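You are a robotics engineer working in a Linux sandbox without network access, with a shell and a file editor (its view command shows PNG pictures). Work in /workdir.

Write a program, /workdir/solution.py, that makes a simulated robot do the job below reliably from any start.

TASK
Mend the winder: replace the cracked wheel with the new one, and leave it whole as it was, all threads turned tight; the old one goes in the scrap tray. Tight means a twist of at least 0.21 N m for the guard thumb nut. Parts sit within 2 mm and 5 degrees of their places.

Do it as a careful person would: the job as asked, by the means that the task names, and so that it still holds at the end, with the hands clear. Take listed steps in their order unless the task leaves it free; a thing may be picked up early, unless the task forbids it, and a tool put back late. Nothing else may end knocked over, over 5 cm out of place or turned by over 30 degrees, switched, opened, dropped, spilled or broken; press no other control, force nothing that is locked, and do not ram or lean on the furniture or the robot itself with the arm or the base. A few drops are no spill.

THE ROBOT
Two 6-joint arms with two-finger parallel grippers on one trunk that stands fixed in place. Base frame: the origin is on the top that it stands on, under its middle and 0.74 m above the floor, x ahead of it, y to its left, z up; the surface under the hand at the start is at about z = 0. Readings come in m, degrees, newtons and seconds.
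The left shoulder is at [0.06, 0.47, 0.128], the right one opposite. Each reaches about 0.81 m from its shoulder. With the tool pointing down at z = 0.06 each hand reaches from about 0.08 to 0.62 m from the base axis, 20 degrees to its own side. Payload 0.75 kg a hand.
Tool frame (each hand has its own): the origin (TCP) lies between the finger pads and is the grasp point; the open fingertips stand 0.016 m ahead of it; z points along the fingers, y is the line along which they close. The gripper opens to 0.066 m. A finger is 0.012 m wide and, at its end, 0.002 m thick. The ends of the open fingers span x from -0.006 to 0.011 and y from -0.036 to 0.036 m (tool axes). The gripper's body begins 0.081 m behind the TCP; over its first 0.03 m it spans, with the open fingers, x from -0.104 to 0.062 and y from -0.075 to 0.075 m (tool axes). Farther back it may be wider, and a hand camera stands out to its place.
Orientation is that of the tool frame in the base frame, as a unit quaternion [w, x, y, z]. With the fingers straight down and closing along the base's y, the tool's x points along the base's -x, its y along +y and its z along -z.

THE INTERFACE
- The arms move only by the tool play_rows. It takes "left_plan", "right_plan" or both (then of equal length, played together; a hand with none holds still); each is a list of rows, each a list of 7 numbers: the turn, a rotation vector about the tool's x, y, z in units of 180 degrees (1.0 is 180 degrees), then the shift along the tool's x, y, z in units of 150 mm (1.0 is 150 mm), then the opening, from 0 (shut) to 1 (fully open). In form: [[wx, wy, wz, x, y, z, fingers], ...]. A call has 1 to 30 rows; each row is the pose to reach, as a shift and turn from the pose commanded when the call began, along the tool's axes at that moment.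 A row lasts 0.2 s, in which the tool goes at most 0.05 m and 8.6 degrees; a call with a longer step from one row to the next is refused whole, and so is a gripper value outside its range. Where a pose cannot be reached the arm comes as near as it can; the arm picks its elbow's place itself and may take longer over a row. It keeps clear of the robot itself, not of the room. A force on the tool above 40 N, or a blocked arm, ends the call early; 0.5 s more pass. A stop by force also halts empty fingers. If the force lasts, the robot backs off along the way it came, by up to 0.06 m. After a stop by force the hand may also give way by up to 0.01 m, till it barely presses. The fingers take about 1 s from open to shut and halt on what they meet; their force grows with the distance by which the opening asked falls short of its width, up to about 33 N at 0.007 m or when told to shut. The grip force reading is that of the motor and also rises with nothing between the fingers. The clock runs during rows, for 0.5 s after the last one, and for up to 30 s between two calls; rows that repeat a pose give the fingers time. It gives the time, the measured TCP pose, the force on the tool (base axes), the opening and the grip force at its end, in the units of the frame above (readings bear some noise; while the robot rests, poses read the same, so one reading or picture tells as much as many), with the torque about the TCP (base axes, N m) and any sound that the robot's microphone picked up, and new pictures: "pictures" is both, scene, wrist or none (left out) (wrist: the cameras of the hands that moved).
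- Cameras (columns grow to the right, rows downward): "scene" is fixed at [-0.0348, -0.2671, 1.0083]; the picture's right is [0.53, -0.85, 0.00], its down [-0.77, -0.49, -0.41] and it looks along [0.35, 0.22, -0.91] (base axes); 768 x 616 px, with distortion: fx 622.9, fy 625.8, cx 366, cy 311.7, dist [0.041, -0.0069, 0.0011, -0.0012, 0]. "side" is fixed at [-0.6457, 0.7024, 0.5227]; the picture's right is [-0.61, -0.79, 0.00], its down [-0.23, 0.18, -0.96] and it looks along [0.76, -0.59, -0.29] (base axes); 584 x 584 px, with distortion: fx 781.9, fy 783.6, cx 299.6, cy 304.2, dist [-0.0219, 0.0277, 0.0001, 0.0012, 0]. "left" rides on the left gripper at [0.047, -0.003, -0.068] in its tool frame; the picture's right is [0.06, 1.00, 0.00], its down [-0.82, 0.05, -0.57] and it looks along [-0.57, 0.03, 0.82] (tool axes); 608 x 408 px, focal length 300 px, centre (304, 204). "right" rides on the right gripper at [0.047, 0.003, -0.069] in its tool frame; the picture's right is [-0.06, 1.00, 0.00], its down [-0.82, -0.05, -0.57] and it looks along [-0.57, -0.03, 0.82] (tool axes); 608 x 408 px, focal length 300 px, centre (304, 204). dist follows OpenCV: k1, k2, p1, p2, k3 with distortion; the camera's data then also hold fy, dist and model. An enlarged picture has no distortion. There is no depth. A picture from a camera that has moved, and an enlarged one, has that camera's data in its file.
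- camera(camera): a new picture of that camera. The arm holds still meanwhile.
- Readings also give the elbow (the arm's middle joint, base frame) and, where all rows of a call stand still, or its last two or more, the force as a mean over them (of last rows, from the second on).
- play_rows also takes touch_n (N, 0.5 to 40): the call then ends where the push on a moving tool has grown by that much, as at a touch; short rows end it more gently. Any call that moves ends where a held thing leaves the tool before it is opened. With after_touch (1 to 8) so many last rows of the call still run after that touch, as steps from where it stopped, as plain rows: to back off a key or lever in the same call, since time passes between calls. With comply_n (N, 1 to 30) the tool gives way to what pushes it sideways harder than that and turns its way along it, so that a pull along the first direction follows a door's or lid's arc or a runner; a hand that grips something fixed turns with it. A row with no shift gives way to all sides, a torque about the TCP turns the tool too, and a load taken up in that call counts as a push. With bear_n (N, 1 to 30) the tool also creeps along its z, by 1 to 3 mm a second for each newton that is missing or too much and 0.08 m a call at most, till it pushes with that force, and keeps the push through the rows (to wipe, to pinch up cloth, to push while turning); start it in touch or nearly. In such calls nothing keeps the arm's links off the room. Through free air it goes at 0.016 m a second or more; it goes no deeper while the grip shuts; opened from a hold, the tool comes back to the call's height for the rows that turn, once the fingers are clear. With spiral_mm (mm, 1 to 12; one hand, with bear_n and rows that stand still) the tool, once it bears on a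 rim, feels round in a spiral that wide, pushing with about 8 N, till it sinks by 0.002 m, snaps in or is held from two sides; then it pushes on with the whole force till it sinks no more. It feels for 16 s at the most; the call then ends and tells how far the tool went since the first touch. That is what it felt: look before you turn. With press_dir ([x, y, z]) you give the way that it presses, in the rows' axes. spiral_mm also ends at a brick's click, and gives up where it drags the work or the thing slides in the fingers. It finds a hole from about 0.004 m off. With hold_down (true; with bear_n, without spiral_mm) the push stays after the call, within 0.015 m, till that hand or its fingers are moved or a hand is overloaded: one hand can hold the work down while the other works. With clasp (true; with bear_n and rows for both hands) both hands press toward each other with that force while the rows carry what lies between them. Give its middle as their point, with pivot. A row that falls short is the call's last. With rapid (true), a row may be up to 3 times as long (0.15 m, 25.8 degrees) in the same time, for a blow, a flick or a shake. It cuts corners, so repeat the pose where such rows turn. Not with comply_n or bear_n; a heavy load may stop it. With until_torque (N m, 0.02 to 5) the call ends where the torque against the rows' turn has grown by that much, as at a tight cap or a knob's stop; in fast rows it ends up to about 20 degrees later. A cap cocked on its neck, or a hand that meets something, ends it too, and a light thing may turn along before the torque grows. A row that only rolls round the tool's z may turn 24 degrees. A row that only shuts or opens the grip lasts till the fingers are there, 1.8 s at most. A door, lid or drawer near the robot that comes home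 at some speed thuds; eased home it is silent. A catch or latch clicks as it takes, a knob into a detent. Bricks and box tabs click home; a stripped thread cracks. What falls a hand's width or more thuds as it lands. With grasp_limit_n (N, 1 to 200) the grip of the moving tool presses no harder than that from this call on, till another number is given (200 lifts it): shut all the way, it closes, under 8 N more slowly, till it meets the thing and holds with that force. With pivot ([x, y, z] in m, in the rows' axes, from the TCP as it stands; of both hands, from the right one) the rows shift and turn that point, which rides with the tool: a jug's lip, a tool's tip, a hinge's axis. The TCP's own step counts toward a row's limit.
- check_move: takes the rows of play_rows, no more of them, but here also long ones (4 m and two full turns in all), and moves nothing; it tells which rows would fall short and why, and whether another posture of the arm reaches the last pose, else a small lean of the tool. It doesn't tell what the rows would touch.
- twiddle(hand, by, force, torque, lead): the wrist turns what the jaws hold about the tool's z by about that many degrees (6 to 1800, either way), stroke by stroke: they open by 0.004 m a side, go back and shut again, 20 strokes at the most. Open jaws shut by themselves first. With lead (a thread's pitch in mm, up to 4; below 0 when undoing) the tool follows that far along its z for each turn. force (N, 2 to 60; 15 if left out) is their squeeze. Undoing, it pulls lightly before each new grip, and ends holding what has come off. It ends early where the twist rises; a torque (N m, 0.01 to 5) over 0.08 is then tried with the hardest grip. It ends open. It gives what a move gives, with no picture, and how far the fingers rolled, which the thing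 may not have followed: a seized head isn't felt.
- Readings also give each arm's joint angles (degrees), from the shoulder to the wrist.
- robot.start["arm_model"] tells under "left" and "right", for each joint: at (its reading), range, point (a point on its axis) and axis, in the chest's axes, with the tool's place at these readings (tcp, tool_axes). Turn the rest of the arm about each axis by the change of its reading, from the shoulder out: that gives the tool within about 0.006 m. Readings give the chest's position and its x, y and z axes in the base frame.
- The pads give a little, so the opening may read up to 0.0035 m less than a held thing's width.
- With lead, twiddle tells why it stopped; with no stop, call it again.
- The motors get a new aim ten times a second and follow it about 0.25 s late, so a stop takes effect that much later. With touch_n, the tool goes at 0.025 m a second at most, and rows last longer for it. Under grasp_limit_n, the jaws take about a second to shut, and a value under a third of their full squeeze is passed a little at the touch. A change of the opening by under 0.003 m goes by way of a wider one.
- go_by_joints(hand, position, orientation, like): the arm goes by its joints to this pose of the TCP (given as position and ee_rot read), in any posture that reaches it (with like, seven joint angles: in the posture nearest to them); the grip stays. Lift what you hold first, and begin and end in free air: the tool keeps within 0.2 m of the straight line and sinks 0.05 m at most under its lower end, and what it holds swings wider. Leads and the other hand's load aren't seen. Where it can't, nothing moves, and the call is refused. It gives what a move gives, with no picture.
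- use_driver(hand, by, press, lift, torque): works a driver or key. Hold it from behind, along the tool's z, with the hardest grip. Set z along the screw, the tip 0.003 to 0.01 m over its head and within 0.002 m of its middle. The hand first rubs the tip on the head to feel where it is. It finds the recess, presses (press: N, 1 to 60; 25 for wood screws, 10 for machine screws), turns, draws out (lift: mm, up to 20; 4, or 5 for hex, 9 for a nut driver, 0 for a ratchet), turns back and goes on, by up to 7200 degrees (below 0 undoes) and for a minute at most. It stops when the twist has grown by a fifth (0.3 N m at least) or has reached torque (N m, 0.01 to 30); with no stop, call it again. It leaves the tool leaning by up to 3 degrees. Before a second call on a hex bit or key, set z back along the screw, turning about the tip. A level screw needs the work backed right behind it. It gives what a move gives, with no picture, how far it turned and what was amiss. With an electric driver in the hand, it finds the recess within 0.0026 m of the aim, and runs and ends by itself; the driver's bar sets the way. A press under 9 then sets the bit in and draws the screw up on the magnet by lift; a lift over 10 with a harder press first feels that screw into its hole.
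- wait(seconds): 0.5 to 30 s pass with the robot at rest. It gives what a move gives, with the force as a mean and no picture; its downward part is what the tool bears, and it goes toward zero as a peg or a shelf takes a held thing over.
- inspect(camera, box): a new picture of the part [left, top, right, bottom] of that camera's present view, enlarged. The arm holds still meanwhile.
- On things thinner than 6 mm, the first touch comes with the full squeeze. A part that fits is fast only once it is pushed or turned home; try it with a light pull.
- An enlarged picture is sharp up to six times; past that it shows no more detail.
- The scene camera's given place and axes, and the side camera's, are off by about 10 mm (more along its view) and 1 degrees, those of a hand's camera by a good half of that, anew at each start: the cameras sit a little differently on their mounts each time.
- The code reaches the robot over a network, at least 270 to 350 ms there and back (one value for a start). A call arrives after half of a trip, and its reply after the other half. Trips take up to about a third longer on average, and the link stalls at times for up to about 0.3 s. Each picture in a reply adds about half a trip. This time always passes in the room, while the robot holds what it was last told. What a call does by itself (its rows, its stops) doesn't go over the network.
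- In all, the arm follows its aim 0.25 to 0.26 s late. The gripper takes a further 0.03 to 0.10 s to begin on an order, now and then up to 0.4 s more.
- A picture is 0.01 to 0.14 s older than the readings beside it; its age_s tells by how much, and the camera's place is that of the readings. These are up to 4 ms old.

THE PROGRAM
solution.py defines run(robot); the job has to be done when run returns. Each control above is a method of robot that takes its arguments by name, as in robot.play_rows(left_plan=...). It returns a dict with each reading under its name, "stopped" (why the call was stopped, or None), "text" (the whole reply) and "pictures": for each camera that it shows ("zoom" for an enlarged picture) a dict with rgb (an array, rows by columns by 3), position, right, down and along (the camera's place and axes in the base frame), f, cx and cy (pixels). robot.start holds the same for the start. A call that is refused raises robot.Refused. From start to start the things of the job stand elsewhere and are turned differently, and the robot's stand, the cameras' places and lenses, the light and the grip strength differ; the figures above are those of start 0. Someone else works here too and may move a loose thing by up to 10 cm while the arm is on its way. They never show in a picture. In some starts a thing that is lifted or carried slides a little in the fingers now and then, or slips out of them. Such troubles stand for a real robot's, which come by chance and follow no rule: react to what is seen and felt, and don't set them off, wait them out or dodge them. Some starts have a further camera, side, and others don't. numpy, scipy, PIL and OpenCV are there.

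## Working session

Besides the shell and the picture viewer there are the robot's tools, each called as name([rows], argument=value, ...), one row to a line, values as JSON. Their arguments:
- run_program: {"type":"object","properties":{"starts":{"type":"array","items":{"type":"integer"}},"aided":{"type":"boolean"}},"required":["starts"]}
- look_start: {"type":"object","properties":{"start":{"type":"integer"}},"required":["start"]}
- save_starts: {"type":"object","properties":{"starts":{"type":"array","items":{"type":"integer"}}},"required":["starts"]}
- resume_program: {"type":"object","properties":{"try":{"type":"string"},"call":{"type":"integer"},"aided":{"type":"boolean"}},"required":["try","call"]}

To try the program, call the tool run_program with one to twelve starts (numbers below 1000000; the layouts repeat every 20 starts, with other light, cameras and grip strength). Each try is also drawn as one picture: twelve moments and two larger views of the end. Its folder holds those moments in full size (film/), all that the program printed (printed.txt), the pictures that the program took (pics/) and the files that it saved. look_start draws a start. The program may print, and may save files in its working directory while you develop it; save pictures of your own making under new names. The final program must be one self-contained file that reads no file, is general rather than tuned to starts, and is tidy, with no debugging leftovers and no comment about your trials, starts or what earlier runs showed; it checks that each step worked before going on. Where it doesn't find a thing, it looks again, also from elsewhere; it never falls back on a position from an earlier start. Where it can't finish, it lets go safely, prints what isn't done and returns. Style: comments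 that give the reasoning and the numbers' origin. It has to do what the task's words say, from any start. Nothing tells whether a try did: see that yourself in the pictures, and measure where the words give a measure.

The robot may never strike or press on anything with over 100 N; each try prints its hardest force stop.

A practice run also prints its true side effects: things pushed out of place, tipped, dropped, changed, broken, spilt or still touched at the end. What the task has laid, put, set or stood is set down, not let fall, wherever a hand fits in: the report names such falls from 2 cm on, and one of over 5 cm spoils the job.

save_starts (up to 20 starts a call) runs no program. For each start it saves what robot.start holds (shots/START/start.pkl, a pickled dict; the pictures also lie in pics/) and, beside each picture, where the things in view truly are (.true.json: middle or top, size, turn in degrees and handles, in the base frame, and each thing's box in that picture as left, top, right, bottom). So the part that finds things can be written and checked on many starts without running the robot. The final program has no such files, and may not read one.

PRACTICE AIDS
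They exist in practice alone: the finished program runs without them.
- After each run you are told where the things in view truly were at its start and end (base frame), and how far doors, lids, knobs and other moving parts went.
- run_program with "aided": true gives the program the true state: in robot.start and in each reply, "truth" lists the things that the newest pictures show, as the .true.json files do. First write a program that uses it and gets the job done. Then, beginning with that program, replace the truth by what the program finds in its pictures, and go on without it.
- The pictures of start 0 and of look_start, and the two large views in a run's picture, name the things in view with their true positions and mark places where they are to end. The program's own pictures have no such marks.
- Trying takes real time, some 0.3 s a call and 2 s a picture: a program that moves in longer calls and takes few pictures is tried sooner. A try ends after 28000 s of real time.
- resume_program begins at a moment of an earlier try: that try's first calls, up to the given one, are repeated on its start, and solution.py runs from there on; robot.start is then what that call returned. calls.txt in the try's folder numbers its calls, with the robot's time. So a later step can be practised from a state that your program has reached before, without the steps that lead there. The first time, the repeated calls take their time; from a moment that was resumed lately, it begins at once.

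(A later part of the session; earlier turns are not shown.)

```bash
cd /workdir && cat src/50_bench.py src/60_job.py
```

```text
# ---------------------------------------------------------------- the bench

ROOM = 0.02  # what the hand keeps from things, where it can: it strays by up to 0.01 m


def outside(excess):
    """Distance from a solid, given by how much a point exceeds its bounds along each axis."""
    return np.linalg.norm(np.maximum(excess, 0), axis=-1) + np.minimum(excess.max(-1), 0)


def from_box(points, xs, ys, top):
    return outside(np.maximum([xs[0], ys[0], -1] - points, points - [xs[1], ys[1], top]))


def from_post(points, middle, radius, top):
    return outside(np.stack([across(points[..., :2] - middle[:2]) - radius, points[..., 2] - top], -1))


def patch(middle, half, step):
    """Bench points in a square."""
    steps = np.arange(-half, half + step / 2, step)
    return grid(steps, steps) + at_height(middle, 0)


def whole_bench(step):
    return grid(np.arange(-0.05, 0.65, step), np.arange(-0.5, 0.5, step))


class Bench:
    """What stands where. The scene camera's picture of the winder fixes the frame for all else."""

    def __init__(self, robot, parts):
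        self.camera, self.parts = Camera(robot, "scene"), parts
        self.winder = self.leaflet = self.tray = self.overview = None

    # -- finding things

    def find_leaflet(self, view):
        for guess, score in view.candidates(LEAFLET_MARKS, whole_bench(0.014), range(-60, 61, 5), 1):
            if score > 0.45:
                return view.fit(leaflet_outline, guess, (0.02, 0.02, 0.003), (0.5, 0.5, 4), 16)[0]

    def find_winder(self, view):
        for guess, score in view.candidates([SPOOL_MARK] + WINDER_MARKS, whole_bench(0.005), range(-180, 180, 5)):
            pose, share = view.fit(winder_outline, guess, (0.01, 0.01, 0.001), (0.3, 0.3, 4), 6)
            if score * share > 0.3:
                return Pose(at_height(pose.p, 0), spin(bearing(pose.R[:, 0])))

    def find_tray(self, view, spots):
        for guess, score in view.candidates(TRAY_MARKS, spots, range(-90, 90, 10), 1):
            pose, share = view.fit(tray_outline, guess, (0.01, 0.01, 0.002), (1, 1, 8), 16)
            if score > 0.7 and share > 0.4:
                return Pose(at_height(pose.p, 0), spin(bearing(pose.R[:, 0])))

    def without_leaflet(self, view):
        """Its drawings look like the parts."""
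        if self.leaflet:
            view.mask(self.leaflet.out(LEAFLET_HULL))
        return view

    def find_part(self, look, part, spots):
        """Seek the part by its colours, and confirm its shape and size in an enlarged picture."""
        q = self.winder.into(spots)
        on_body = from_box(q, BODY_X, BODY_Y, 1) < 0
        on_spindle = grid(*self.winder.p[:2], np.arange(part.seated_top, SPINDLE_TIP + part.bore, 0.002))
        spots = np.vstack([spots + UP * (part.height + BODY_TOP * on_body)[:, None], on_spindle])
        view = self.without_leaflet(look())
        for guess, score in view.candidates(part.marks, spots):
            close = self.without_leaflet(look(view.box_round(guess.p, 2.2 * part.radius)))
            pose, share = close.fit(part.outline, guess, 0.003, 1.5, 24)
            if share > 0.45 and abs(pose.p[2] - guess.p[2]) < 0.008:
                return pose

    def on_spindle(self, part):
        return across(part.pose.p - self.winder.p) < 0.004

    def in_tray(self, part):
        inside = from_box(self.tray.into(part.pose.p), TRAY_X, TRAY_Y, 1) < -part.radius
        return inside and part.pose.p[2] < TRAY_FLOOR + part.height + 0.005

    # -- keeping clear of them

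    def distances(self, points, but_part=None):
        """From each solid to the points."""
        w, t, leaf = self.winder.into(points), self.tray.into(points), self.leaflet.into(points)
        tray = from_box(t, TRAY_X, TRAY_Y, 1)
        slope = unit(np.array([LEAFLET_RIDGE, LEAFLET_FOOT]))
        face = (abs(leaf[..., 0]) - LEAFLET_FOOT) * slope[0] + leaf[..., 2] * slope[1]
        solids = [from_box(w, BODY_X, BODY_Y, BODY_TOP),
                  from_box(w, (-0.013, 0.013), np.add(BODY_Y, (-0.022, 0.022)), 0.008),  # its screwed-down lugs
                  from_post(w, SPOOL, SPOOL_RADIUS, 0.098), from_post(w, BOBBIN, BOBBIN_RADIUS, 0.068),
                  from_post(w, (0, 0), 0.004, SPINDLE_TIP), from_post(w, (0.022, 0), 0.002, 0.062),  # a brass pin
                  outside(np.stack([np.maximum(tray, -tray - TRAY_WALL), t[..., 2] - TRAY_RIM], -1)),
                  outside(np.stack([face, abs(leaf[..., 1]) - LEAFLET_END, leaf[..., 2] - LEAFLET_RIDGE], -1)) - 0.005,
                  from_post(points, (0, 0), 0.045, 0.06), from_post(points, (-0.01, 0), 0.025, 1),  # the robot's trunk
                  from_post(points, (0.06, 0.47), 0.11, 0.05), from_post(points, (0.06, -0.47), 0.11, 0.05)]
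        return np.array(solids + [from_post(points, part.pose.p, part.radius, part.pose.p[2])
                                  for part in self.parts if part.pose and part is not but_part])

    def crowding(self, poses, points, but_part=None):
        """For a body in each of these poses: 0 if it has room all round, 1 for each thing it touches."""
        nearest = self.distances(np.array([pose.out(points) for pose in poses]), but_part).min(-1)
        return (np.maximum(1 - nearest / ROOM, 0) ** 2).sum(0)

    def free_spot(self, part, arms, shunned=()):
        """Bare bench near the spindle that these arms reach, with room for the fingers round the part."""
        spots = patch(self.winder.p, 0.3, 0.01)
        bare = self.overview.scan([(wood, np.vstack([circle(0.015), circle(0.035), circle(0.055)]))], spots)
        room = self.distances(spots + UP * 0.01, part).min(0) - part.radius
        cost = across(spots - self.winder.p) + 3 * np.maximum(0.04 - room, 0) + 0.5 * (1 - bare)
        for best in np.argsort(cost):
            spot = spots[best]
            if (room[best] > 0.02 and all(arm.reaches(spot + UP * 0.09) for arm in arms)
                    and all(across(spot - other) > 0.05 for other in shunned)):
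                return spot
        raise Trouble(f"there is no free place for the {part.name}")

# ---------------------------------------------------------------- the job

HOVER = 0.05      # above a grasp: the part is in full view, and the fingers clear the spindle
SIGHT_YAW = -30   # to the winder: the camera sees three of its edges and the spool, and the fingers miss the pin
TIGHT = 0.21      # N m, as asked
TIGHTEN_TO = 0.31  # half as much again, as the torque is only reckoned from the motor's


class Job:
    def __init__(self, robot):
        self.arms = [Arm(robot, "left"), Arm(robot, "right")]
        self.arm = None  # the one at work
        self.nut, self.guard = make_nut(), make_guard()
        self.old, self.new = make_wheel("cracked wheel", steel), make_wheel("new wheel", black)
        self.bench = Bench(robot, [self.nut, self.guard, self.old, self.new])

    # -- getting about

    def home(self, arm):
        """High over the arm's own side of the bench, out of the scene camera's way."""
        return pointing_down((0.24, 0.43 * np.sign(arm.shoulder[1]), 0.31), 0)

    def over_spindle(self, height):
        return at_height(self.bench.winder.p, height)

    def body(self):
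        """Points on the hand and on what it holds."""
        arm = self.arm
        points = hand_points(arm.opening)
        return np.vstack([points, arm.held.out(arm.load.hull(0))]) if arm.load else points

    def travel(self, goal):
        """Go up, across and down, by the shortest way that leaves room."""
        arm, start, body = self.arm, self.arm.tool, self.body()
        aside = unit(np.cross(UP, goal.p - start.p))
        ways = []
        for lift in (0, 0.03, 0.06, 0.1):
            height = max(start.p[2], goal.p[2]) + lift
            for rise, fall in ((height, height), (start.p[2] + lift, goal.p[2] + lift)):
                up, over = Pose(at_height(start.p, rise), start.R), Pose(at_height(goal.p, fall), goal.R)
                level = arm.line(up, over, 0.015)
                for bow in (0, -0.05, 0.05, -0.12, 0.12):
                    bowed = [pose.shifted(aside * bow * np.sin(np.pi * (k + 1) / len(level)))
                             for k, pose in enumerate(level)]
                    way = arm.line(start, up, 0.015) + bowed + arm.line(over, goal, 0.015)
                    length = np.linalg.norm(np.diff([pose.p for pose in way], axis=0), axis=1).sum()
                    ways.append((length, way))
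        best, least = None, np.inf
        for length, way in sorted(ways, key=lambda entry: entry[0]):
            if length < least:
                way = [arm.within_reach(pose) for pose in way]
                cost = length + 0.3 * self.bench.crowding(way, body).sum()
                if cost < least:
                    best, least = way, cost
        if not arm.go(*best):
            raise Trouble("the arm met something on its way")

    def rise(self, height):
        """Straight up, till the TCP is about that high. Going up, it trails its aim by 0.01 m."""
        arm = self.arm
        for _ in range(3):
            if arm.tool.p[2] < height - 0.006:
                height += 0.0
                arm.go(Pose(at_height(arm.tool.p, height + 0.01), arm.tool.R), step=0.012)

    def park(self):
        if self.arm:
            self.travel(self.home(self.arm))

    def take_over(self, arm):
        """Put this arm to work: it first measures its camera's place and its own errors."""
        if arm is self.arm:
            return
        self.park()
        self.arm = arm
        if not arm.calibrated:
            self.get_bearings()

    def get_bearings(self):
        arm, winder = self.arm, self.bench.winder
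        arm.open(0.05)  # the fingers read true once they have moved
        arm.open(FULL_OPENING)
        yaw = bearing(winder.R[:, 0])
        for swung, height in ((0, 0.19), (-40, 0.17), (40, 0.17), (-80, 0.2), (80, 0.2), (0, 0.23)):
            place = winder.out([0, 0.02, height]) - spin(yaw + swung) @ [0.025, 0, 0]
            self.travel(pointing_down(place, yaw + swung))
            spots = patch(winder.p, 0.2, 0.008)
            arm.camera.balance(self.bench.without_leaflet(arm.look()), spots[self.bench.distances(spots).min(0) > 0.02])
            if arm.calibrated or arm.calibrate():
                view = self.view_of_winder()
                for guess, score in view.candidates(WINDER_MARKS + [SPOOL_MARK], patch(winder.p, 0.07, 0.003), [yaw]):
                    found, share = view.fit(winder_outline, guess, 0.01, 4, 32)
                    if share > 0.55:
                        arm.correct(winder @ found.inverse() @ arm.tool)
                        return
        raise Trouble(f"the {arm.side} hand's camera doesn't make out the winder")

    def view_of_winder(self):
        arm = self.arm
        view = arm.look()
        for part in self.bench.parts:
            pose = arm.tool @ arm.held if part is arm.load else part.pose
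            if pose:
                view.mask(pose.out(part.hull()))
        return view

    def sight(self):
        """Measure the tool's true pose anew, against the winder."""
        arm, winder = self.arm, self.bench.winder
        view = self.view_of_winder()
        for doubt, reach in ((1, 12), (3, 32)):
            found, share = view.fit(winder_outline, winder, 0.002 * doubt, doubt, reach)
            if share > 0.55:
                arm.correct(winder @ found.inverse() @ arm.tool)
                return

    def tool_for(self, part, p, held=None):
        """The tool's best pose for the part at p: to grasp it there or, given how it is held, to put it there."""
        arm, winder = self.arm, self.bench.winder
        at_spindle = across(p - winder.p) < 0.01
        liked = bearing(winder.R[:, 0]) + SIGHT_YAW if at_spindle else arm.heading(p) + arm.roll(arm.tool)
        sight_line = np.linspace(arm.mount.p, [part.radius, 0, 0.005], 12)
        points = np.vstack([hand_points(part.opening), sight_line])
        options = []
        for swung in range(-180, 180, 10):
            tool = Pose(p, spin(liked + swung)) @ (held or part.grasped).inverse()
            if not held:
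                tool = arm.within_reach(tool.shifted(UP * 0.02))
                tool = tool.shifted(p - UP * 0.006 - tool.out(part.grasped.p + UP * 0.006))
            crowding = self.bench.crowding([tool.shifted(UP * z) for z in (0, 0.025)], points, part).max()
            askew = 0 if held else 10 * abs(tool.R[2, 1])  # the pads must meet the part square on
            strain = 300 * max(0.01 - arm.slack(tool), 0) + 10 * (abs(arm.roll(tool)) > ROLL_LIMIT - 15)
            options.append((crowding + askew + strain + abs(swung) / (200 if at_spindle else 1000), tool))
        return min(options, key=lambda option: option[0])[1]

    # -- finding things

    def survey(self):
        """Take both hands out of the scene camera's way, and see what stands where."""
        bench = self.bench
        for arm in self.arms:
            # The hands start just in front of the leaflet's ridge: back off from it first.
            back = arm.tool.p + [-0.06, 0.1 * (self.home(arm).p[1] - arm.tool.p[1]), 0]
            arm.go(Pose(at_height(back, max(back[2], 0.29)), arm.tool.R), self.home(arm))
        bench.camera.balance(bench.camera.look(), patch((0.25, 0), 0.25, 0.01))
        for _ in range(3):
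            view = bench.camera.look()
            bench.leaflet = bench.leaflet or bench.find_leaflet(view)
            bench.overview = bench.without_leaflet(view)
            bench.winder = bench.winder or bench.find_winder(view)
            bench.tray = bench.tray or bench.find_tray(view, whole_bench(0.007))
            if bench.leaflet and bench.winder and bench.tray:
                break
        else:
            raise Trouble("the scene camera doesn't show the winder, the tray and the leaflet")
        for part in (self.nut, self.guard, self.old):
            part.pose = Pose(self.over_spindle(part.seated_top))
        self.new.pose = bench.find_part(bench.camera.look, self.new, whole_bench(0.002))

    def search(self, find):
        """Seek a thing that isn't where it was: find(look, spots) tries one camera."""
        bench = self.bench
        found = find(bench.camera.look, whole_bench(0.002))
        if not found:
            self.park()
            found = find(bench.camera.look, whole_bench(0.002))
        return found

    def search_part(self, part, shunned):
        def find(look, spots):
            for place in shunned:
                spots = spots[across(spots - place) > 0.015]
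            return self.bench.find_part(look, part, spots)
        part.pose = None
        part.pose = self.search(find)
        if not part.pose:
            raise Trouble(f"the {part.name} can't be found")

    def see(self, part, within):
        """Look at the part from where the hand is. Tells whether it lies where it was thought to."""
        if self.bench.on_spindle(part):
            self.sight()
        expected = part.pose
        found = self.bench.find_part(self.arm.look, part, patch(expected.p, 0.14, 0.002))
        part.pose = found or expected
        return found and across(found.p - expected.p) < within

    # -- handling parts

    def working_point(self, p):
        """Where the TCP must be able to point straight down, to work at p."""
        return at_height(p, 0.115 if across(p - self.bench.winder.p) < 0.01 else 0.05)

    def arm_for(self, *places):
        """The arm that reaches all these places best; failing that, the first of them."""
        def rank(arm):
            slacks = [arm.slack(pointing_down(self.working_point(p), 0)) for p in places]
            reaches = all(arm.reaches(self.working_point(p)) for p in places)
            return reaches, (min(slacks) + 0.02 * (arm is self.arm) if reaches else slacks[0])
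        return max(self.arms, key=rank)

    def pick(self, part, target):
        """Find the part, wherever it has got to, and lift it with the arm that suits the target."""
        bench, shunned = self.bench, []
        for _ in range(8):
            if not part.pose:
                self.search_part(part, shunned)
            self.take_over(self.arm_for(part.pose.p, target))
            arm, expected = self.arm, part.pose
            arm.open(FULL_OPENING)
            self.travel(self.tool_for(part, part.pose.p).shifted(UP * HOVER))
            if not self.see(part, 0.012):
                if part.pose is expected:
                    shunned.append(expected.p)
                    part.pose = None
                continue
            arm.open(part.opening)
            if self.close_in(part) and arm.shut_on(part):
                arm.load, arm.held = part, arm.tool.inverse() @ part.pose
                clear = SPINDLE_TIP + 0.012 if bench.on_spindle(part) else part.pose.p[2] + 0.015
                part.pose = None
                self.rise(clear + part.height + arm.held.p[2])
                return
            arm.open(FULL_OPENING)
            self.rise(part.pose.p[2] + HOVER)
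        raise Trouble(f"the {part.name} can't be grasped")

    def close_in(self, part):
        """Lower the open fingers round the part, with a look before they pass its top and one at the end."""
        arm = self.arm
        grasp = self.tool_for(part, part.pose.p)
        for above, within in ((0.018, 0.006), (0.0, 0.005)):
            goal = grasp.shifted(UP * above)
            arm.centre(goal, 0.002)
            arm.lower(goal)
            expected = part.pose.p
            if not self.see(part, within):
                return False
            grasp = grasp.shifted(part.pose.p - expected)
        arm.centre(grasp, 0.0015)
        return arm.tool.p[2] < grasp.p[2] + 0.004

    def measure_load(self):
        """See how the part sits in the fingers, where it may have slid. Tells whether it was made out."""
        arm, part = self.arm, self.arm.load
        view = arm.look(arm.full_view.box_round(arm.held.p, 1.5 * part.radius))
        # Between flat pads it can hardly shift along their closing line, nor tilt except about that line.
        view.pose = arm.mount
        for doubt, reach in ((1, 24), (2.5, 64)):
            held, share = view.fit(part.outline, arm.held, np.array([0.002, 0.001, 0.002]) * doubt,
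                                   (1, 2 * doubt, 0.1), reach)
            if share > 0.45:
                arm.held = held
                return True
        return False

    def put_down(self, part, p):
        """Set the held part down with its foot at p. Tells whether it met the ground there and was let go."""
        arm = self.arm
        self.measure_load()
        goal = self.tool_for(part, p + UP * part.height, arm.held)
        self.travel(goal.shifted(UP * 0.035))
        arm.lower(goal.shifted(UP * 0.012))
        landed = abs(arm.sink(goal.p[2], 4)) < 0.007
        if landed:
            arm.open(part.opening)
        self.rise(goal.p[2] + HOVER)
        return landed

    def set_aside(self, part, arms=None):
        shunned = []
        for _ in range(3):
            shunned.append(self.bench.free_spot(part, arms or [self.arm], shunned))
            if self.put_down(part, shunned[-1]):
                return self.see(part, 0.02)
        raise Trouble(f"the {part.name} can't be set down")

    def scrap(self, part):
        arm, bench = self.arm, self.bench
        for _ in range(4):
            expected = bench.tray.p
            self.travel(self.tool_for(part, expected + UP * 0.02, arm.held).shifted(UP * 0.08))
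            bench.tray = (bench.find_tray(self.view_of_winder(), patch(expected, 0.12, 0.005))
                          or self.search(lambda look, spots: bench.find_tray(look(), spots[::11])) or bench.tray)
            if across(bench.tray.p - expected) < 0.015:
                break
        if not self.put_down(part, bench.tray.p + UP * TRAY_FLOOR):
            return False
        bench.tray = bench.find_tray(arm.look(), patch(bench.tray.p, 0.12, 0.005)) or bench.tray
        return self.see(part, 0.02) and bench.in_tray(part)

    def slip_on(self, part, top):
        """Put the held part over the spindle and down, till its top face is at that height."""
        arm, R = self.arm, None
        self.measure_load()
        over = self.over_spindle(SPINDLE_TIP + part.height + 0.018)
        self.travel(self.tool_for(part, over, arm.held))
        for above in (0.012, 0.005):
            self.sight()
            self.measure_load()
            entry = self.tool_for(part, self.over_spindle(SPINDLE_TIP + part.bore + above), arm.held)
            arm.centre(entry, 0.003)
            arm.lower(entry)
        arm.centre(entry, 0.0006)
        left = arm.sink(entry.p[2] - (SPINDLE_TIP + part.bore + above - top), 8)
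        if left > 0.004:
            self.rise(over[2] + arm.held.p[2])
            return False
        arm.open(part.opening)
        return True

    def fit_on(self, part):
        if not self.slip_on(part, part.seated_top):
            return False
        self.rise(part.seated_top + HOVER)
        return self.is_seated(part)

    def is_seated(self, part):
        return (self.see(part, 0.004) and self.bench.on_spindle(part)
                and abs(part.pose.p[2] - part.seated_top) < 0.0015)

    def bring(self, part, target, put):
        """Carry the part to target(), where put(part) lays it and tells whether it is right."""
        for _ in range(8):
            try:
                if not (self.arm and self.arm.load):
                    self.pick(part, target())
                arm = self.arm
                if self.arm_for(target(), arm.tool.p) is not arm and not arm.reaches(self.working_point(target())):
                    self.set_aside(part, self.arms)  # for the other arm to take
                elif put(part):
                    return
            except Slipped as slip:
                print(slip)
                self.arm.open(FULL_OPENING)
                self.rise(max(self.arm.tool.p[2] + 0.02, 0.07))
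        raise Trouble(f"the {part.name} doesn't get to its place")

    # -- the nut

    def grip_nut(self, roll, top, tolerance=0.0015):
        """Take a new grip on the nut, whose top is at that height, with the wrist at this roll."""
        arm, nut = self.arm, self.nut
        arm.open(nut.opening - 0.004)
        arm.twist(roll - arm.roll(arm.read))
        grip = Pose(self.over_spindle(top + nut.grasped.p[2]), upright(arm.tool.R))
        arm.lower(grip.shifted(UP * 0.0005))
        for _ in range(4):
            if arm.tool.p[2] < grip.p[2] - 0.002:
                arm.nudge(grip)
        arm.centre(grip, tolerance)
        if not arm.shut_on(nut):
            raise Trouble("the fingers don't close on the nut")

    def unscrew(self):
        nut = self.nut
        self.take_over(self.arm_for(nut.pose.p))
        arm = self.arm
        self.travel(self.tool_for(nut, nut.pose.p).shifted(UP * 0.03))
        self.sight()
        risen = 0.0
        for _ in range(16):
            self.grip_nut(-ROLL_LIMIT, nut.seated_top + min(risen, THREAD_TRAVEL))
            arm.twist(2 * ROLL_LIMIT, PITCH * 2 * ROLL_LIMIT / 360 * (risen < THREAD_TRAVEL))
            risen += PITCH * 2 * ROLL_LIMIT / 360
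            if risen > THREAD_TRAVEL + 0.0005:
                before = arm.tool.p[2]
                arm.shift(UP * 0.022, step=0.004, touch_n=14)
                if arm.tool.p[2] > before + 0.004:
                    arm.load, arm.held, nut.pose = nut, nut.grasped, None
                    self.rise(SPINDLE_TIP + 0.012 + nut.height + arm.held.p[2])
                    return
        raise Trouble("the nut doesn't come off")

    def screw_on(self, nut):
        if not self.slip_on(nut, nut.seated_top + THREAD_TRAVEL):
            return False
        arm, left = self.arm, THREAD_TRAVEL
        stroke = 2 * ROLL_LIMIT
        for count in range(14):
            self.grip_nut(ROLL_LIMIT, nut.seated_top + left)
            if count == 0:
                arm.shift(-UP * 0.003)  # a light push lets the thread catch
            fall = min(PITCH * stroke / 360, left)
            ran_free = arm.twist(-stroke, -fall, until_torque=0.14)
            left = max(left - PITCH * (ROLL_LIMIT - arm.roll(arm.read)) / 360, 0)
            if not ran_free and left < 0.002 and self.tighten():
                nut.pose = Pose(self.over_spindle(nut.seated_top))
                self.rise(nut.seated_top + HOVER)
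                return self.is_seated(nut)
        raise Trouble("the nut doesn't get tight")

    def tighten(self):
        """Turn the seated nut on in small steps. Tells whether it then bears the twist asked for, with a margin."""
        arm, nut = self.arm, self.nut
        roll = wrap(bearing(self.bench.winder.R[:, 0]) + SIGHT_YAW - arm.heading(arm.read.p))
        borne = 0.0
        for _ in range(3):
            # The wrist's own friction is read with open fingers, in the same way of turning.
            arm.open(nut.opening - 0.004)
            arm.twist(roll + 20 - arm.roll(arm.read))
            idle = np.mean([arm.twist(-8, rest=3) and arm.moment for _ in range(2)])
            self.sight()
            self.grip_nut(arm.roll(arm.read) - 4, nut.seated_top - 0.0005, 0.0008)
            twists = [0.0]
            while len(twists) < 11 and arm.roll(arm.read) > 8 - ROLL_LIMIT and np.mean(twists[-2:]) < TIGHTEN_TO:
                arm.twist(-8, rest=3)
                twists.append(arm.moment - idle)
            borne = max(borne, np.convolve(twists, [0.5, 0.5]).max())
            if borne >= TIGHTEN_TO or borne < 0.08:
                break
        arm.open(nut.opening)
        print(f"the nut bears {borne:.2f} N m")
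        return borne > 1.2 * TIGHT

    # -- all of it

    def steps(self):
        def spindle():
            return self.bench.winder.p
        return [("see what stands where", self.survey),
                ("unscrew the thumb nut", self.unscrew),
                ("set the nut aside", lambda: self.bring(self.nut, spindle, self.set_aside)),
                ("take off the guard", lambda: self.bring(self.guard, spindle, self.set_aside)),
                ("put the cracked wheel in the tray", lambda: self.bring(self.old, lambda: self.bench.tray.p, self.scrap)),
                ("fit the new wheel", lambda: self.bring(self.new, spindle, self.fit_on)),
                ("fit the guard", lambda: self.bring(self.guard, spindle, self.fit_on)),
                ("screw the nut on tight", lambda: self.bring(self.nut, spindle, self.screw_on))]

    def withdraw(self):
        """Set down what is still held, let go and take the hand away."""
        arm = self.arm
        if arm:
            if arm.load:
                self.set_aside(arm.load)
            arm.open(min(max(arm.opening, 0.03) + 0.012, FULL_OPENING))
            self.rise(0.14)
            self.park()


def run(robot):
    job = Job(robot)
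    steps = job.steps()
    try:
        while steps:
            steps[0][1]()
            print("done:", steps.pop(0)[0])
    except (Trouble, robot.Refused) as trouble:
        print(f"stopped, as {trouble}. Not done:", "; ".join(name for name, _ in steps))
    try:
        job.withdraw()
    except (Trouble, robot.Refused) as trouble:
        print(f"the hand can't withdraw, as {trouble}")
```

```bash
cd /workdir && cat dev/build.sh dev/t.sh; ls dev; cat dev/hooks.py 2>/dev/null; cat dev/lib.py; cat dev/showfit.py; cat dev/starts.py; cat dev/scene0.py
```

```text
#!/bin/bash
# usage: build.sh            final program;  build.sh dev [RUN CALL]   with hooks (and replay)
cd /workdir; cat src/*.py > solution.py
if [ -n "$1" ]; then
  if [ -n "$2" ]; then echo "REPLAY=('$2',$3)" >> solution.py; else echo "REPLAY=None" >> solution.py; fi
  cat dev/hooks.py >> solution.py
fi
python3 -m py_compile solution.py
#!/bin/bash
# t.sh RUN from to [pattern]
awk -v a=$2 -v b=$3 '($1+0>=a && $1+0<=b && $1!="##") || ($1=="##" && last>=a && last<=b) {print} $1!="##"{last=$1+0}' /workdir/runs/$1*/trace.txt | grep -E "${4:-.}" | sed -E 's/ +/ /g; s/\[ /[/g; s/stopped in row/STOP/; s/\((left|right) hand\): //' | cut -c1-${5:-210}
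ba.py
base0.py
build.sh
cast.py
exp1.py
exp2.py
exp3.py
exp4.py
exp5.py
exp6.py
exp_common.py
exp_res.py
fing.py
fing2.py
geo0.py
geo1.py
he.py
hooks.py
lib.py
mont.py
pics.py
radial.py
replay.py
scene0.py
show_starts.py
showfit.py
starts.py
t.sh
v8.pkl
vis0.py


# ======================= development hooks =======================
import pickle, time, glob, traceback, sys
np.set_printoptions(precision=4, suppress=True, linewidth=220)
LOG=[]; TRACE=open('trace.txt','w'); FITS=[]
def mm(v): return np.round(np.asarray(v)*1000,1)
def say(*a): print(*a,file=TRACE,flush=True)
_print=print
def print(*a,**k):
    if 'file' in k: return _print(*a,**k)
    say('##',*a)
    if not str(a[0]).startswith('done'): _print(*a)
def pack(r):
    r=dict(r); r['pictures']={k:{**{a:b for a,b in p.items() if a!='rgb'},'png':cv2.imencode('.png',p['rgb'])[1]} for k,p in (r.get('pictures') or {}).items()}
    return r
def unpack(r):
    r=dict(r); r['pictures']={k:{**p,'rgb':cv2.imdecode(p['png'],1)} for k,p in r['pictures'].items()}
    return r
def where():
    names=[f.name for f in traceback.extract_stack() if f.name not in ('<module>','<lambda>','run','_run','call','where','wrapped','play','<listcomp>','fit') and f.filename==__file__]
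    return '>'.join(names[-3:])
class Spy:
    def __init__(s,robot):
        s._r=robot; s.start=robot.start; s.Refused=robot.Refused; s.n=0; s.truth={}; s.queue=[]
        if REPLAY:
            old=pickle.load(open(glob.glob('/workdir/runs/%s*/log.pkl'%REPLAY[0])[0],'rb'))
            s.start=unpack(old[0]['r']); s.queue=old[1:REPLAY[1]+1]
        LOG.append(dict(n=0,call='start',r=pack(s.start))); s.keep(s.start)
    def keep(s,r):
        for t in r.get('truth') or []:
            if 'centre' in t: s.truth[t['name']]={**t,'n':s.n}
    def __getattr__(s,name):
        def call(**kw):
            if s.queue:
                l=s.queue.pop(0); assert l['call']==name,('replay differs',l['n'],l['call'],name); r=unpack(l['r'])
            else: r=getattr(s._r,name)(**kw)
            s.n+=1; s.keep(r); LOG.append(dict(n=s.n,call=name,kw=kw,r=pack(r),where=where()))
            if name=='play_rows':
                a=[a for a in JOB.arms if a.side+'_plan' in kw][0]; sd=a.side; W=JOB.bench.winder
                p=np.array(r[sd+'_position'])+a.shift_error-(W.p if W else 0)
                more=[l for l in r['text'].split('\n') if l and not l.startswith(('left','right','chest','time','stopped'))]
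                say('%4d %s %5.0f %s'%(s.n,sd[0],r['time'],where()),len(kw[sd+'_plan']),'p',*mm(p),'lag',*mm(a.aim.p-a.read.p).round().astype(int),'F',*r[sd+'_force'],'M',r[sd+'_moment'][2],'o',round(r[sd+'_opening']*1000,1),(r['stopped'] or '')[:150],*more)
            return r
        return call
TRUE={'thumb nut':'guard thumb nut','guard':'wheel guard','cracked wheel':'cracked wheel','new wheel':'new wheel'}
def truth_of(part):
    t=SPY.truth.get(TRUE[part.name]); 
    if not t or t['n']<SPY.n-1 or SPY.spindle is None: return None
    return np.array(t['centre'])+UP*part.height/2-SPY.spindle, t.get('tilt')
_fit=View.fit
def fit(self,outline,guess,sd,td,reach=12):
    pose,share=_fit(self,outline,guess,sd,td,reach)
    part=[p for p in JOB.bench.parts if p.outline is outline]; kind=part[0].name if part else outline.__name__; more=''
    if part and JOB.bench.winder:
        inhand=where().endswith('measure_load'); P=JOB.arm.tool@pose if inhand else pose; t=truth_of(part[0])
        more='at %s tilt %.1f'%(mm(P.p-JOB.bench.winder.p),angle_between(P.R[:,2],UP))+(' ERR %s truetilt %s'%(mm(P.p-JOB.bench.winder.p-t[0]),t[1]) if t else '')+(' held %s'%mm(pose.p) if inhand else '')
    say('%4d    fit %s %s share %.2f moved %s %s'%(SPY.n,where(),kind,share,mm(pose.p-guess.p),np.round(np.degrees(rotvec_of(pose.R@guess.R.T)),1)),more)
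    FITS.append(dict(n=SPY.n,kind=kind,where=where(),cam=(self.pose.p,self.pose.R),guess=(guess.p,guess.R),got=(pose.p,pose.R),share=share,sd=sd,td=td,reach=reach,mask=cv2.imencode('.png',self.masked)[1],truth=part and truth_of(part[0]),W=JOB.bench.winder and (JOB.bench.winder.p,JOB.bench.winder.R),tool=JOB.arm and (JOB.arm.tool.p,JOB.arm.tool.R),opening=JOB.arm and JOB.arm.opening))
    return pose,share
View.fit=fit
_cand=View.candidates
def candidates(self,*a,**k):
    c=_cand(self,*a,**k); say('%4d    scan %s'%(SPY.n,where()),[round(float(s),2) for _,s in c]); return c
View.candidates=candidates
_init=Job.__init__
def init(self,robot):
    global JOB; JOB=self; _init(self,robot)
Job.__init__=init
_run=run
def run(robot):
    global SPY
    SPY=Spy(robot); g=SPY.truth.get('wheel guard'); SPY.spindle=at_height(g['centre'],0) if g else None; t=time.time()
    try: _run(SPY)
    except Exception: _print(traceback.format_exc()[-900:]); say(traceback.format_exc())
    finally:
        pickle.dump(LOG,open('log.pkl','wb')); pickle.dump(FITS,open('fits.pkl','wb')); _print('real s',round(time.time()-t))
import glob, pickle, cv2, numpy as np
for _f in sorted(glob.glob('/workdir/src/*.py')): exec(compile(open(_f).read(),_f,'exec'))
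np.set_printoptions(precision=4, suppress=True, linewidth=220)
from mont import montage
def mm(v): return np.round(np.asarray(v)*1000,1)
def load(run):
    L=pickle.load(open(glob.glob('/workdir/runs/%s*/log.pkl'%run)[0],'rb'))
    for l in L:
        for p in (l.get('r',{}).get('pictures') or {}).values():
            if 'png' in p: p['rgb']=cv2.imdecode(p.pop('png'),1)
    return L
def draw(view,outline,pose,im=None,reach=3):
    if im is None:
        im=view.rgb[:,:,::-1].astype(np.uint8).copy()
        cv2.drawContours(im,cv2.findContours(view.masked,cv2.RETR_LIST,cv2.CHAIN_APPROX_SIMPLE)[0],-1,(255,128,0),1)
    for p,t,n,a,b in outline(pose.into(view.pose.p)):
        if not len(p): continue
        e,nn,seen,found=view.edges(pose.out(p),t@pose.R.T,n@pose.R.T,a,b,reach)
        uv=view.project(pose.out(p))
        for u,ee,s,f in zip(uv,e,seen,found):
            if s: cv2.circle(im,(int(round(u[0])),int(round(u[1]))),1,(0,255,0) if f and np.linalg.norm(u-ee)<1.2 else (255,0,255),-1)
    return im
def fits(run):
    d=glob.glob('/workdir/runs/%s*'%run)[0]
    L={l['n']:l for l in pickle.load(open(d+'/log.pkl','rb'))}
    for f in pickle.load(open(d+'/fits.pkl','rb')):
        f['pic']=list(L[f['n']]['r']['pictures'].values())[0]; f['run']=d.split('/')[-1]
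        yield f
def view_of(f):
    v=View({**f['pic'],'rgb':cv2.imdecode(f['pic']['png'],1)}); v.pose=Pose(*f['cam']); v.masked=cv2.imdecode(f['mask'],0); return v
def parts(): return {p.name:p for p in (make_nut(),make_guard(),make_old_wheel(),make_new_wheel())} if 'make_old_wheel' in globals() else {p.name:p for p in (make_nut(),make_guard(),make_wheel('cracked wheel',steel),make_wheel('new wheel',black))}
def outline_of(f): return parts()[f['kind']].outline if f['kind'] in parts() else fingers_outline(f['opening']) if f['kind']=='<lambda>' else globals()[f['kind']]
from lib import *
import sys
ims=[];names=[]
for arg in sys.argv[1:]:
    run,ns=arg.split(':'); ns=[int(x) for x in ns.split(',')]; F={f['n']:f for f in fits(run)}
    L=None
    for n in ns:
        if n in F: f=F[n]; ims.append(draw(view_of(f),outline_of(f),Pose(*f['got']))); names.append('%s %d %.2f'%(run[-7:],n,f['share']))
        else:
            L=L or {l['n']:l for l in load(run)}; ims.append(list(L[n]['r']['pictures'].values())[0]['rgb'][:,:,::-1]); names.append('%s %d'%(run[-7:],n))
sz=(608,408) if len(ims)<=6 else (456,306)
cv2.imwrite('view/m.jpg',montage(ims,2 if len(ims) in(2,4) else 3 if len(ims)<=9 else 4,names,sz),[1,90])
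from lib import *
import json
def start(s):
    st=pickle.load(open('/workdir/shots/%d/start.pkl'%s,'rb'))
    tr={}
    for f in sorted(glob.glob('/workdir/shots/%d/pics/*.true.json'%s)):
        j=json.load(open(f))
        for t in (j if isinstance(j,list) else j.get('things',j)):
            if 'centre' in t: tr[t['name']]=t
    return st,tr
if __name__=='__main__':
    ims=[]
    for s in range(20):
        st,tr=start(s)
        print(s,'L',st['left_position'],'R',st['right_position'],'cam',np.round(st['pictures']['scene']['position'],2),'side' in st['pictures'],'sp',tr['wheel guard']['centre'][:2],'wh',tr.get('new wheel',{}).get('centre',[0,0])[:2],'leaf',tr['leaflet']['centre'][:2],tr['leaflet']['yaw'])
        ims.append(st['pictures']['scene']['rgb'][:,:,::-1])
    cv2.imwrite('view/m.jpg',montage(ims,5,list(range(20)),(384,308)),[1,88])
def parked():
    for s in range(20):
        st,tr=start(s)
        if glob.glob('/workdir/runs/012_start%d'%(s+20)):
            yield s+20,load('012_start%d'%(s+20))[-1]['r']['pictures']['scene'],tr
        else: yield s,st['pictures']['scene'],tr
from starts import *
import time,sys
ims=[]
def bench(step,z=0.): return grid(np.arange(-.05,.7,step),np.arange(-.5,.5,step),z)
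for s,pic,tr in parked():
    v=View(pic); t=time.time(); out='%2d'%s
    c=v.candidates(LEAFLET_MARKS,bench(.014),np.arange(-45,46,5),1)
    L,sh=v.fit(leaflet_outline,c[0][0],(.02,.02,.005),(.5,.5,4),16)
    out+=' leaf %.2f %.2f %s %.1f'%(c[0][1],sh,mm(L.p-at_height(tr['leaflet']['centre'],0)).round(),bearing(L.R[:,0])-90-tr['leaflet']['yaw'])
    im=draw(v,leaflet_outline,L); v.mask(L.out(LEAFLET_HULL))
    c=v.candidates([SPOOL_MARK]+WINDER_MARKS,bench(.005),np.arange(-180,180,5),2)
    W,sh=v.fit(winder_outline,c[0][0],(.01,.01,.001),(.3,.3,4),6); e=W.p-at_height(tr['wheel guard']['centre'],0)
    out+=' | W %s %.2f %s %.1f'%(np.round([k[1] for k in c],2),sh,mm(e).round(),bearing(W.R[:,0])); draw(v,winder_outline,W,im)
    c=v.candidates(TRAY_MARKS,bench(.007),np.arange(-90,90,10),2)
    T,sh=v.fit(tray_outline,c[0][0],(.01,.01,.001),(.3,.3,8),6); draw(v,tray_outline,T,im)
    out+=' | T %s %.2f %s %.0f'%(np.round([k[1] for k in c],2),sh,mm(T.p-e-at_height(tr['wheel guard']['centre'],0)-[-.02,-.24,0])[:2].round(),bearing(T.R[:,0]))
    w=make_wheel('n'); c=v.candidates(w.marks,bench(.002,.013))
    out+=' | wh %s %s'%(np.round([k[1] for k in c],2),c and mm(c[0][0].p-e-tr['new wheel']['centre'])[:2].round())
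    print(re.sub(r'\s+',' ',out) if (re:=__import__('re')) else '',round(time.time()-t,1))
    ims.append(im)
cv2.imwrite('view/m.jpg',montage(ims,5,list(range(20)),(384,308)),[1,88])
```

View /workdir/start0/pics/000_scene.png

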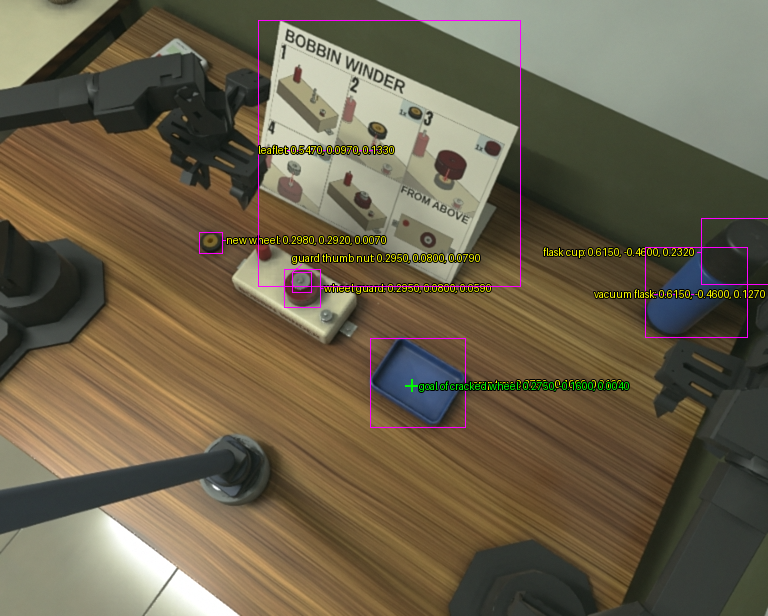

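```bash
cd /workdir && ls runs | tr '\n' ' '; ls runs/015_start0 runs/015_start0/pics | tr '\n' ' '; cat runs/015_start0/printed.txt | head -20
```

```text
002_start2 003_start2 004_start0 005_start0 006_start0 007_start0 008_start0 009_start0 010_start0 011_start0 012_start21 012_start23 012_start24 012_start25 012_start26 012_start28 012_start30 012_start31 012_start33 012_start34 012_start37 012_start39 015_start0 runs/015_start0: calls.txt film film.png fits.pkl log.pkl pics printed.txt solution.py trace.txt  runs/015_start0/pics: 000_left.json 000_left.png 000_right.json 000_right.png 000_scene.json 000_scene.png 000_side.json 000_side.png 004_scene.json 004_scene.png 005_scene.json 005_scene.png 006_scene.json 006_scene.png 007_zoom.json 007_zoom.png 012_left.json 012_left.png 013_left.json 013_left.png 014_left.json 014_left.png 016_left.json 016_left.png 082_zoom.json 082_zoom.png 097_left.json 097_left.png 098_zoom.json 098_zoom.png 103_left.json 103_left.png 104_left.json 104_left.png 105_zoom.json 105_zoom.png 116_left.json 116_left.png 117_left.json 117_left.png 118_zoom.json 118_zoom.png 123_left.json 123_left.png 124_left.json 124_left.png 125_zoom.json 125_zoom.png 128_zoom.json 128_zoom.png 140_left.json 140_left.png 141_zoom.json 141_zoom.png 145_left.json 145_left.png 146_left.json 146_left.png 148_scene.json 148_scene.png 149_zoom.json 149_zoom.png 152_left.json 152_left.png 153_zoom.json 153_zoom.png 163_left.json 163_left.png 164_zoom.json 164_zoom.png 168_left.json 168_left.png 169_zoom.json 169_zoom.png 170_zoom.json 170_zoom.png 171_zoom.json 171_zoom.png 177_left.json 177_left.png 178_zoom.json 178_zoom.png 188_left.json 188_left.png 189_zoom.json 189_zoom.png 190_zoom.json 190_zoom.png 191_zoom.json 191_zoom.png 196_left.json 196_left.png 197_zoom.json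 197_zoom.png 206_left.json 206_left.png 207_zoom.json 207_zoom.png 208_zoom.json 208_zoom.png 209_zoom.json 209_zoom.png 214_left.json 214_left.png 215_zoom.json 215_zoom.png 216_zoom.json 216_zoom.png 226_left.json 226_left.png 227_zoom.json 227_zoom.png 228_zoom.json 228_zoom.png 229_zoom.json 229_zoom.png 234_left.json 234_left.png 235_zoom.json 235_zoom.png 244_left.json 244_left.png 245_zoom.json 245_zoom.png 246_zoom.json 246_zoom.png 247_zoom.json 247_zoom.png 252_left.json 252_left.png 253_zoom.json 253_zoom.png 255_zoom.json 255_zoom.png 256_zoom.json 256_zoom.png 257_scene.json 257_scene.png 258_zoom.json 258_zoom.png 259_zoom.json 259_zoom.png 260_zoom.json 260_zoom.png 262_scene.json 262_scene.png 263_zoom.json 263_zoom.png 264_zoom.json 264_zoom.png 265_zoom.json 265_zoom.png stopped, as the cracked wheel can't be found. Not done: put the cracked wheel in the tray; fit the new wheel; fit the guard; screw the nut on tight
real s 329
```

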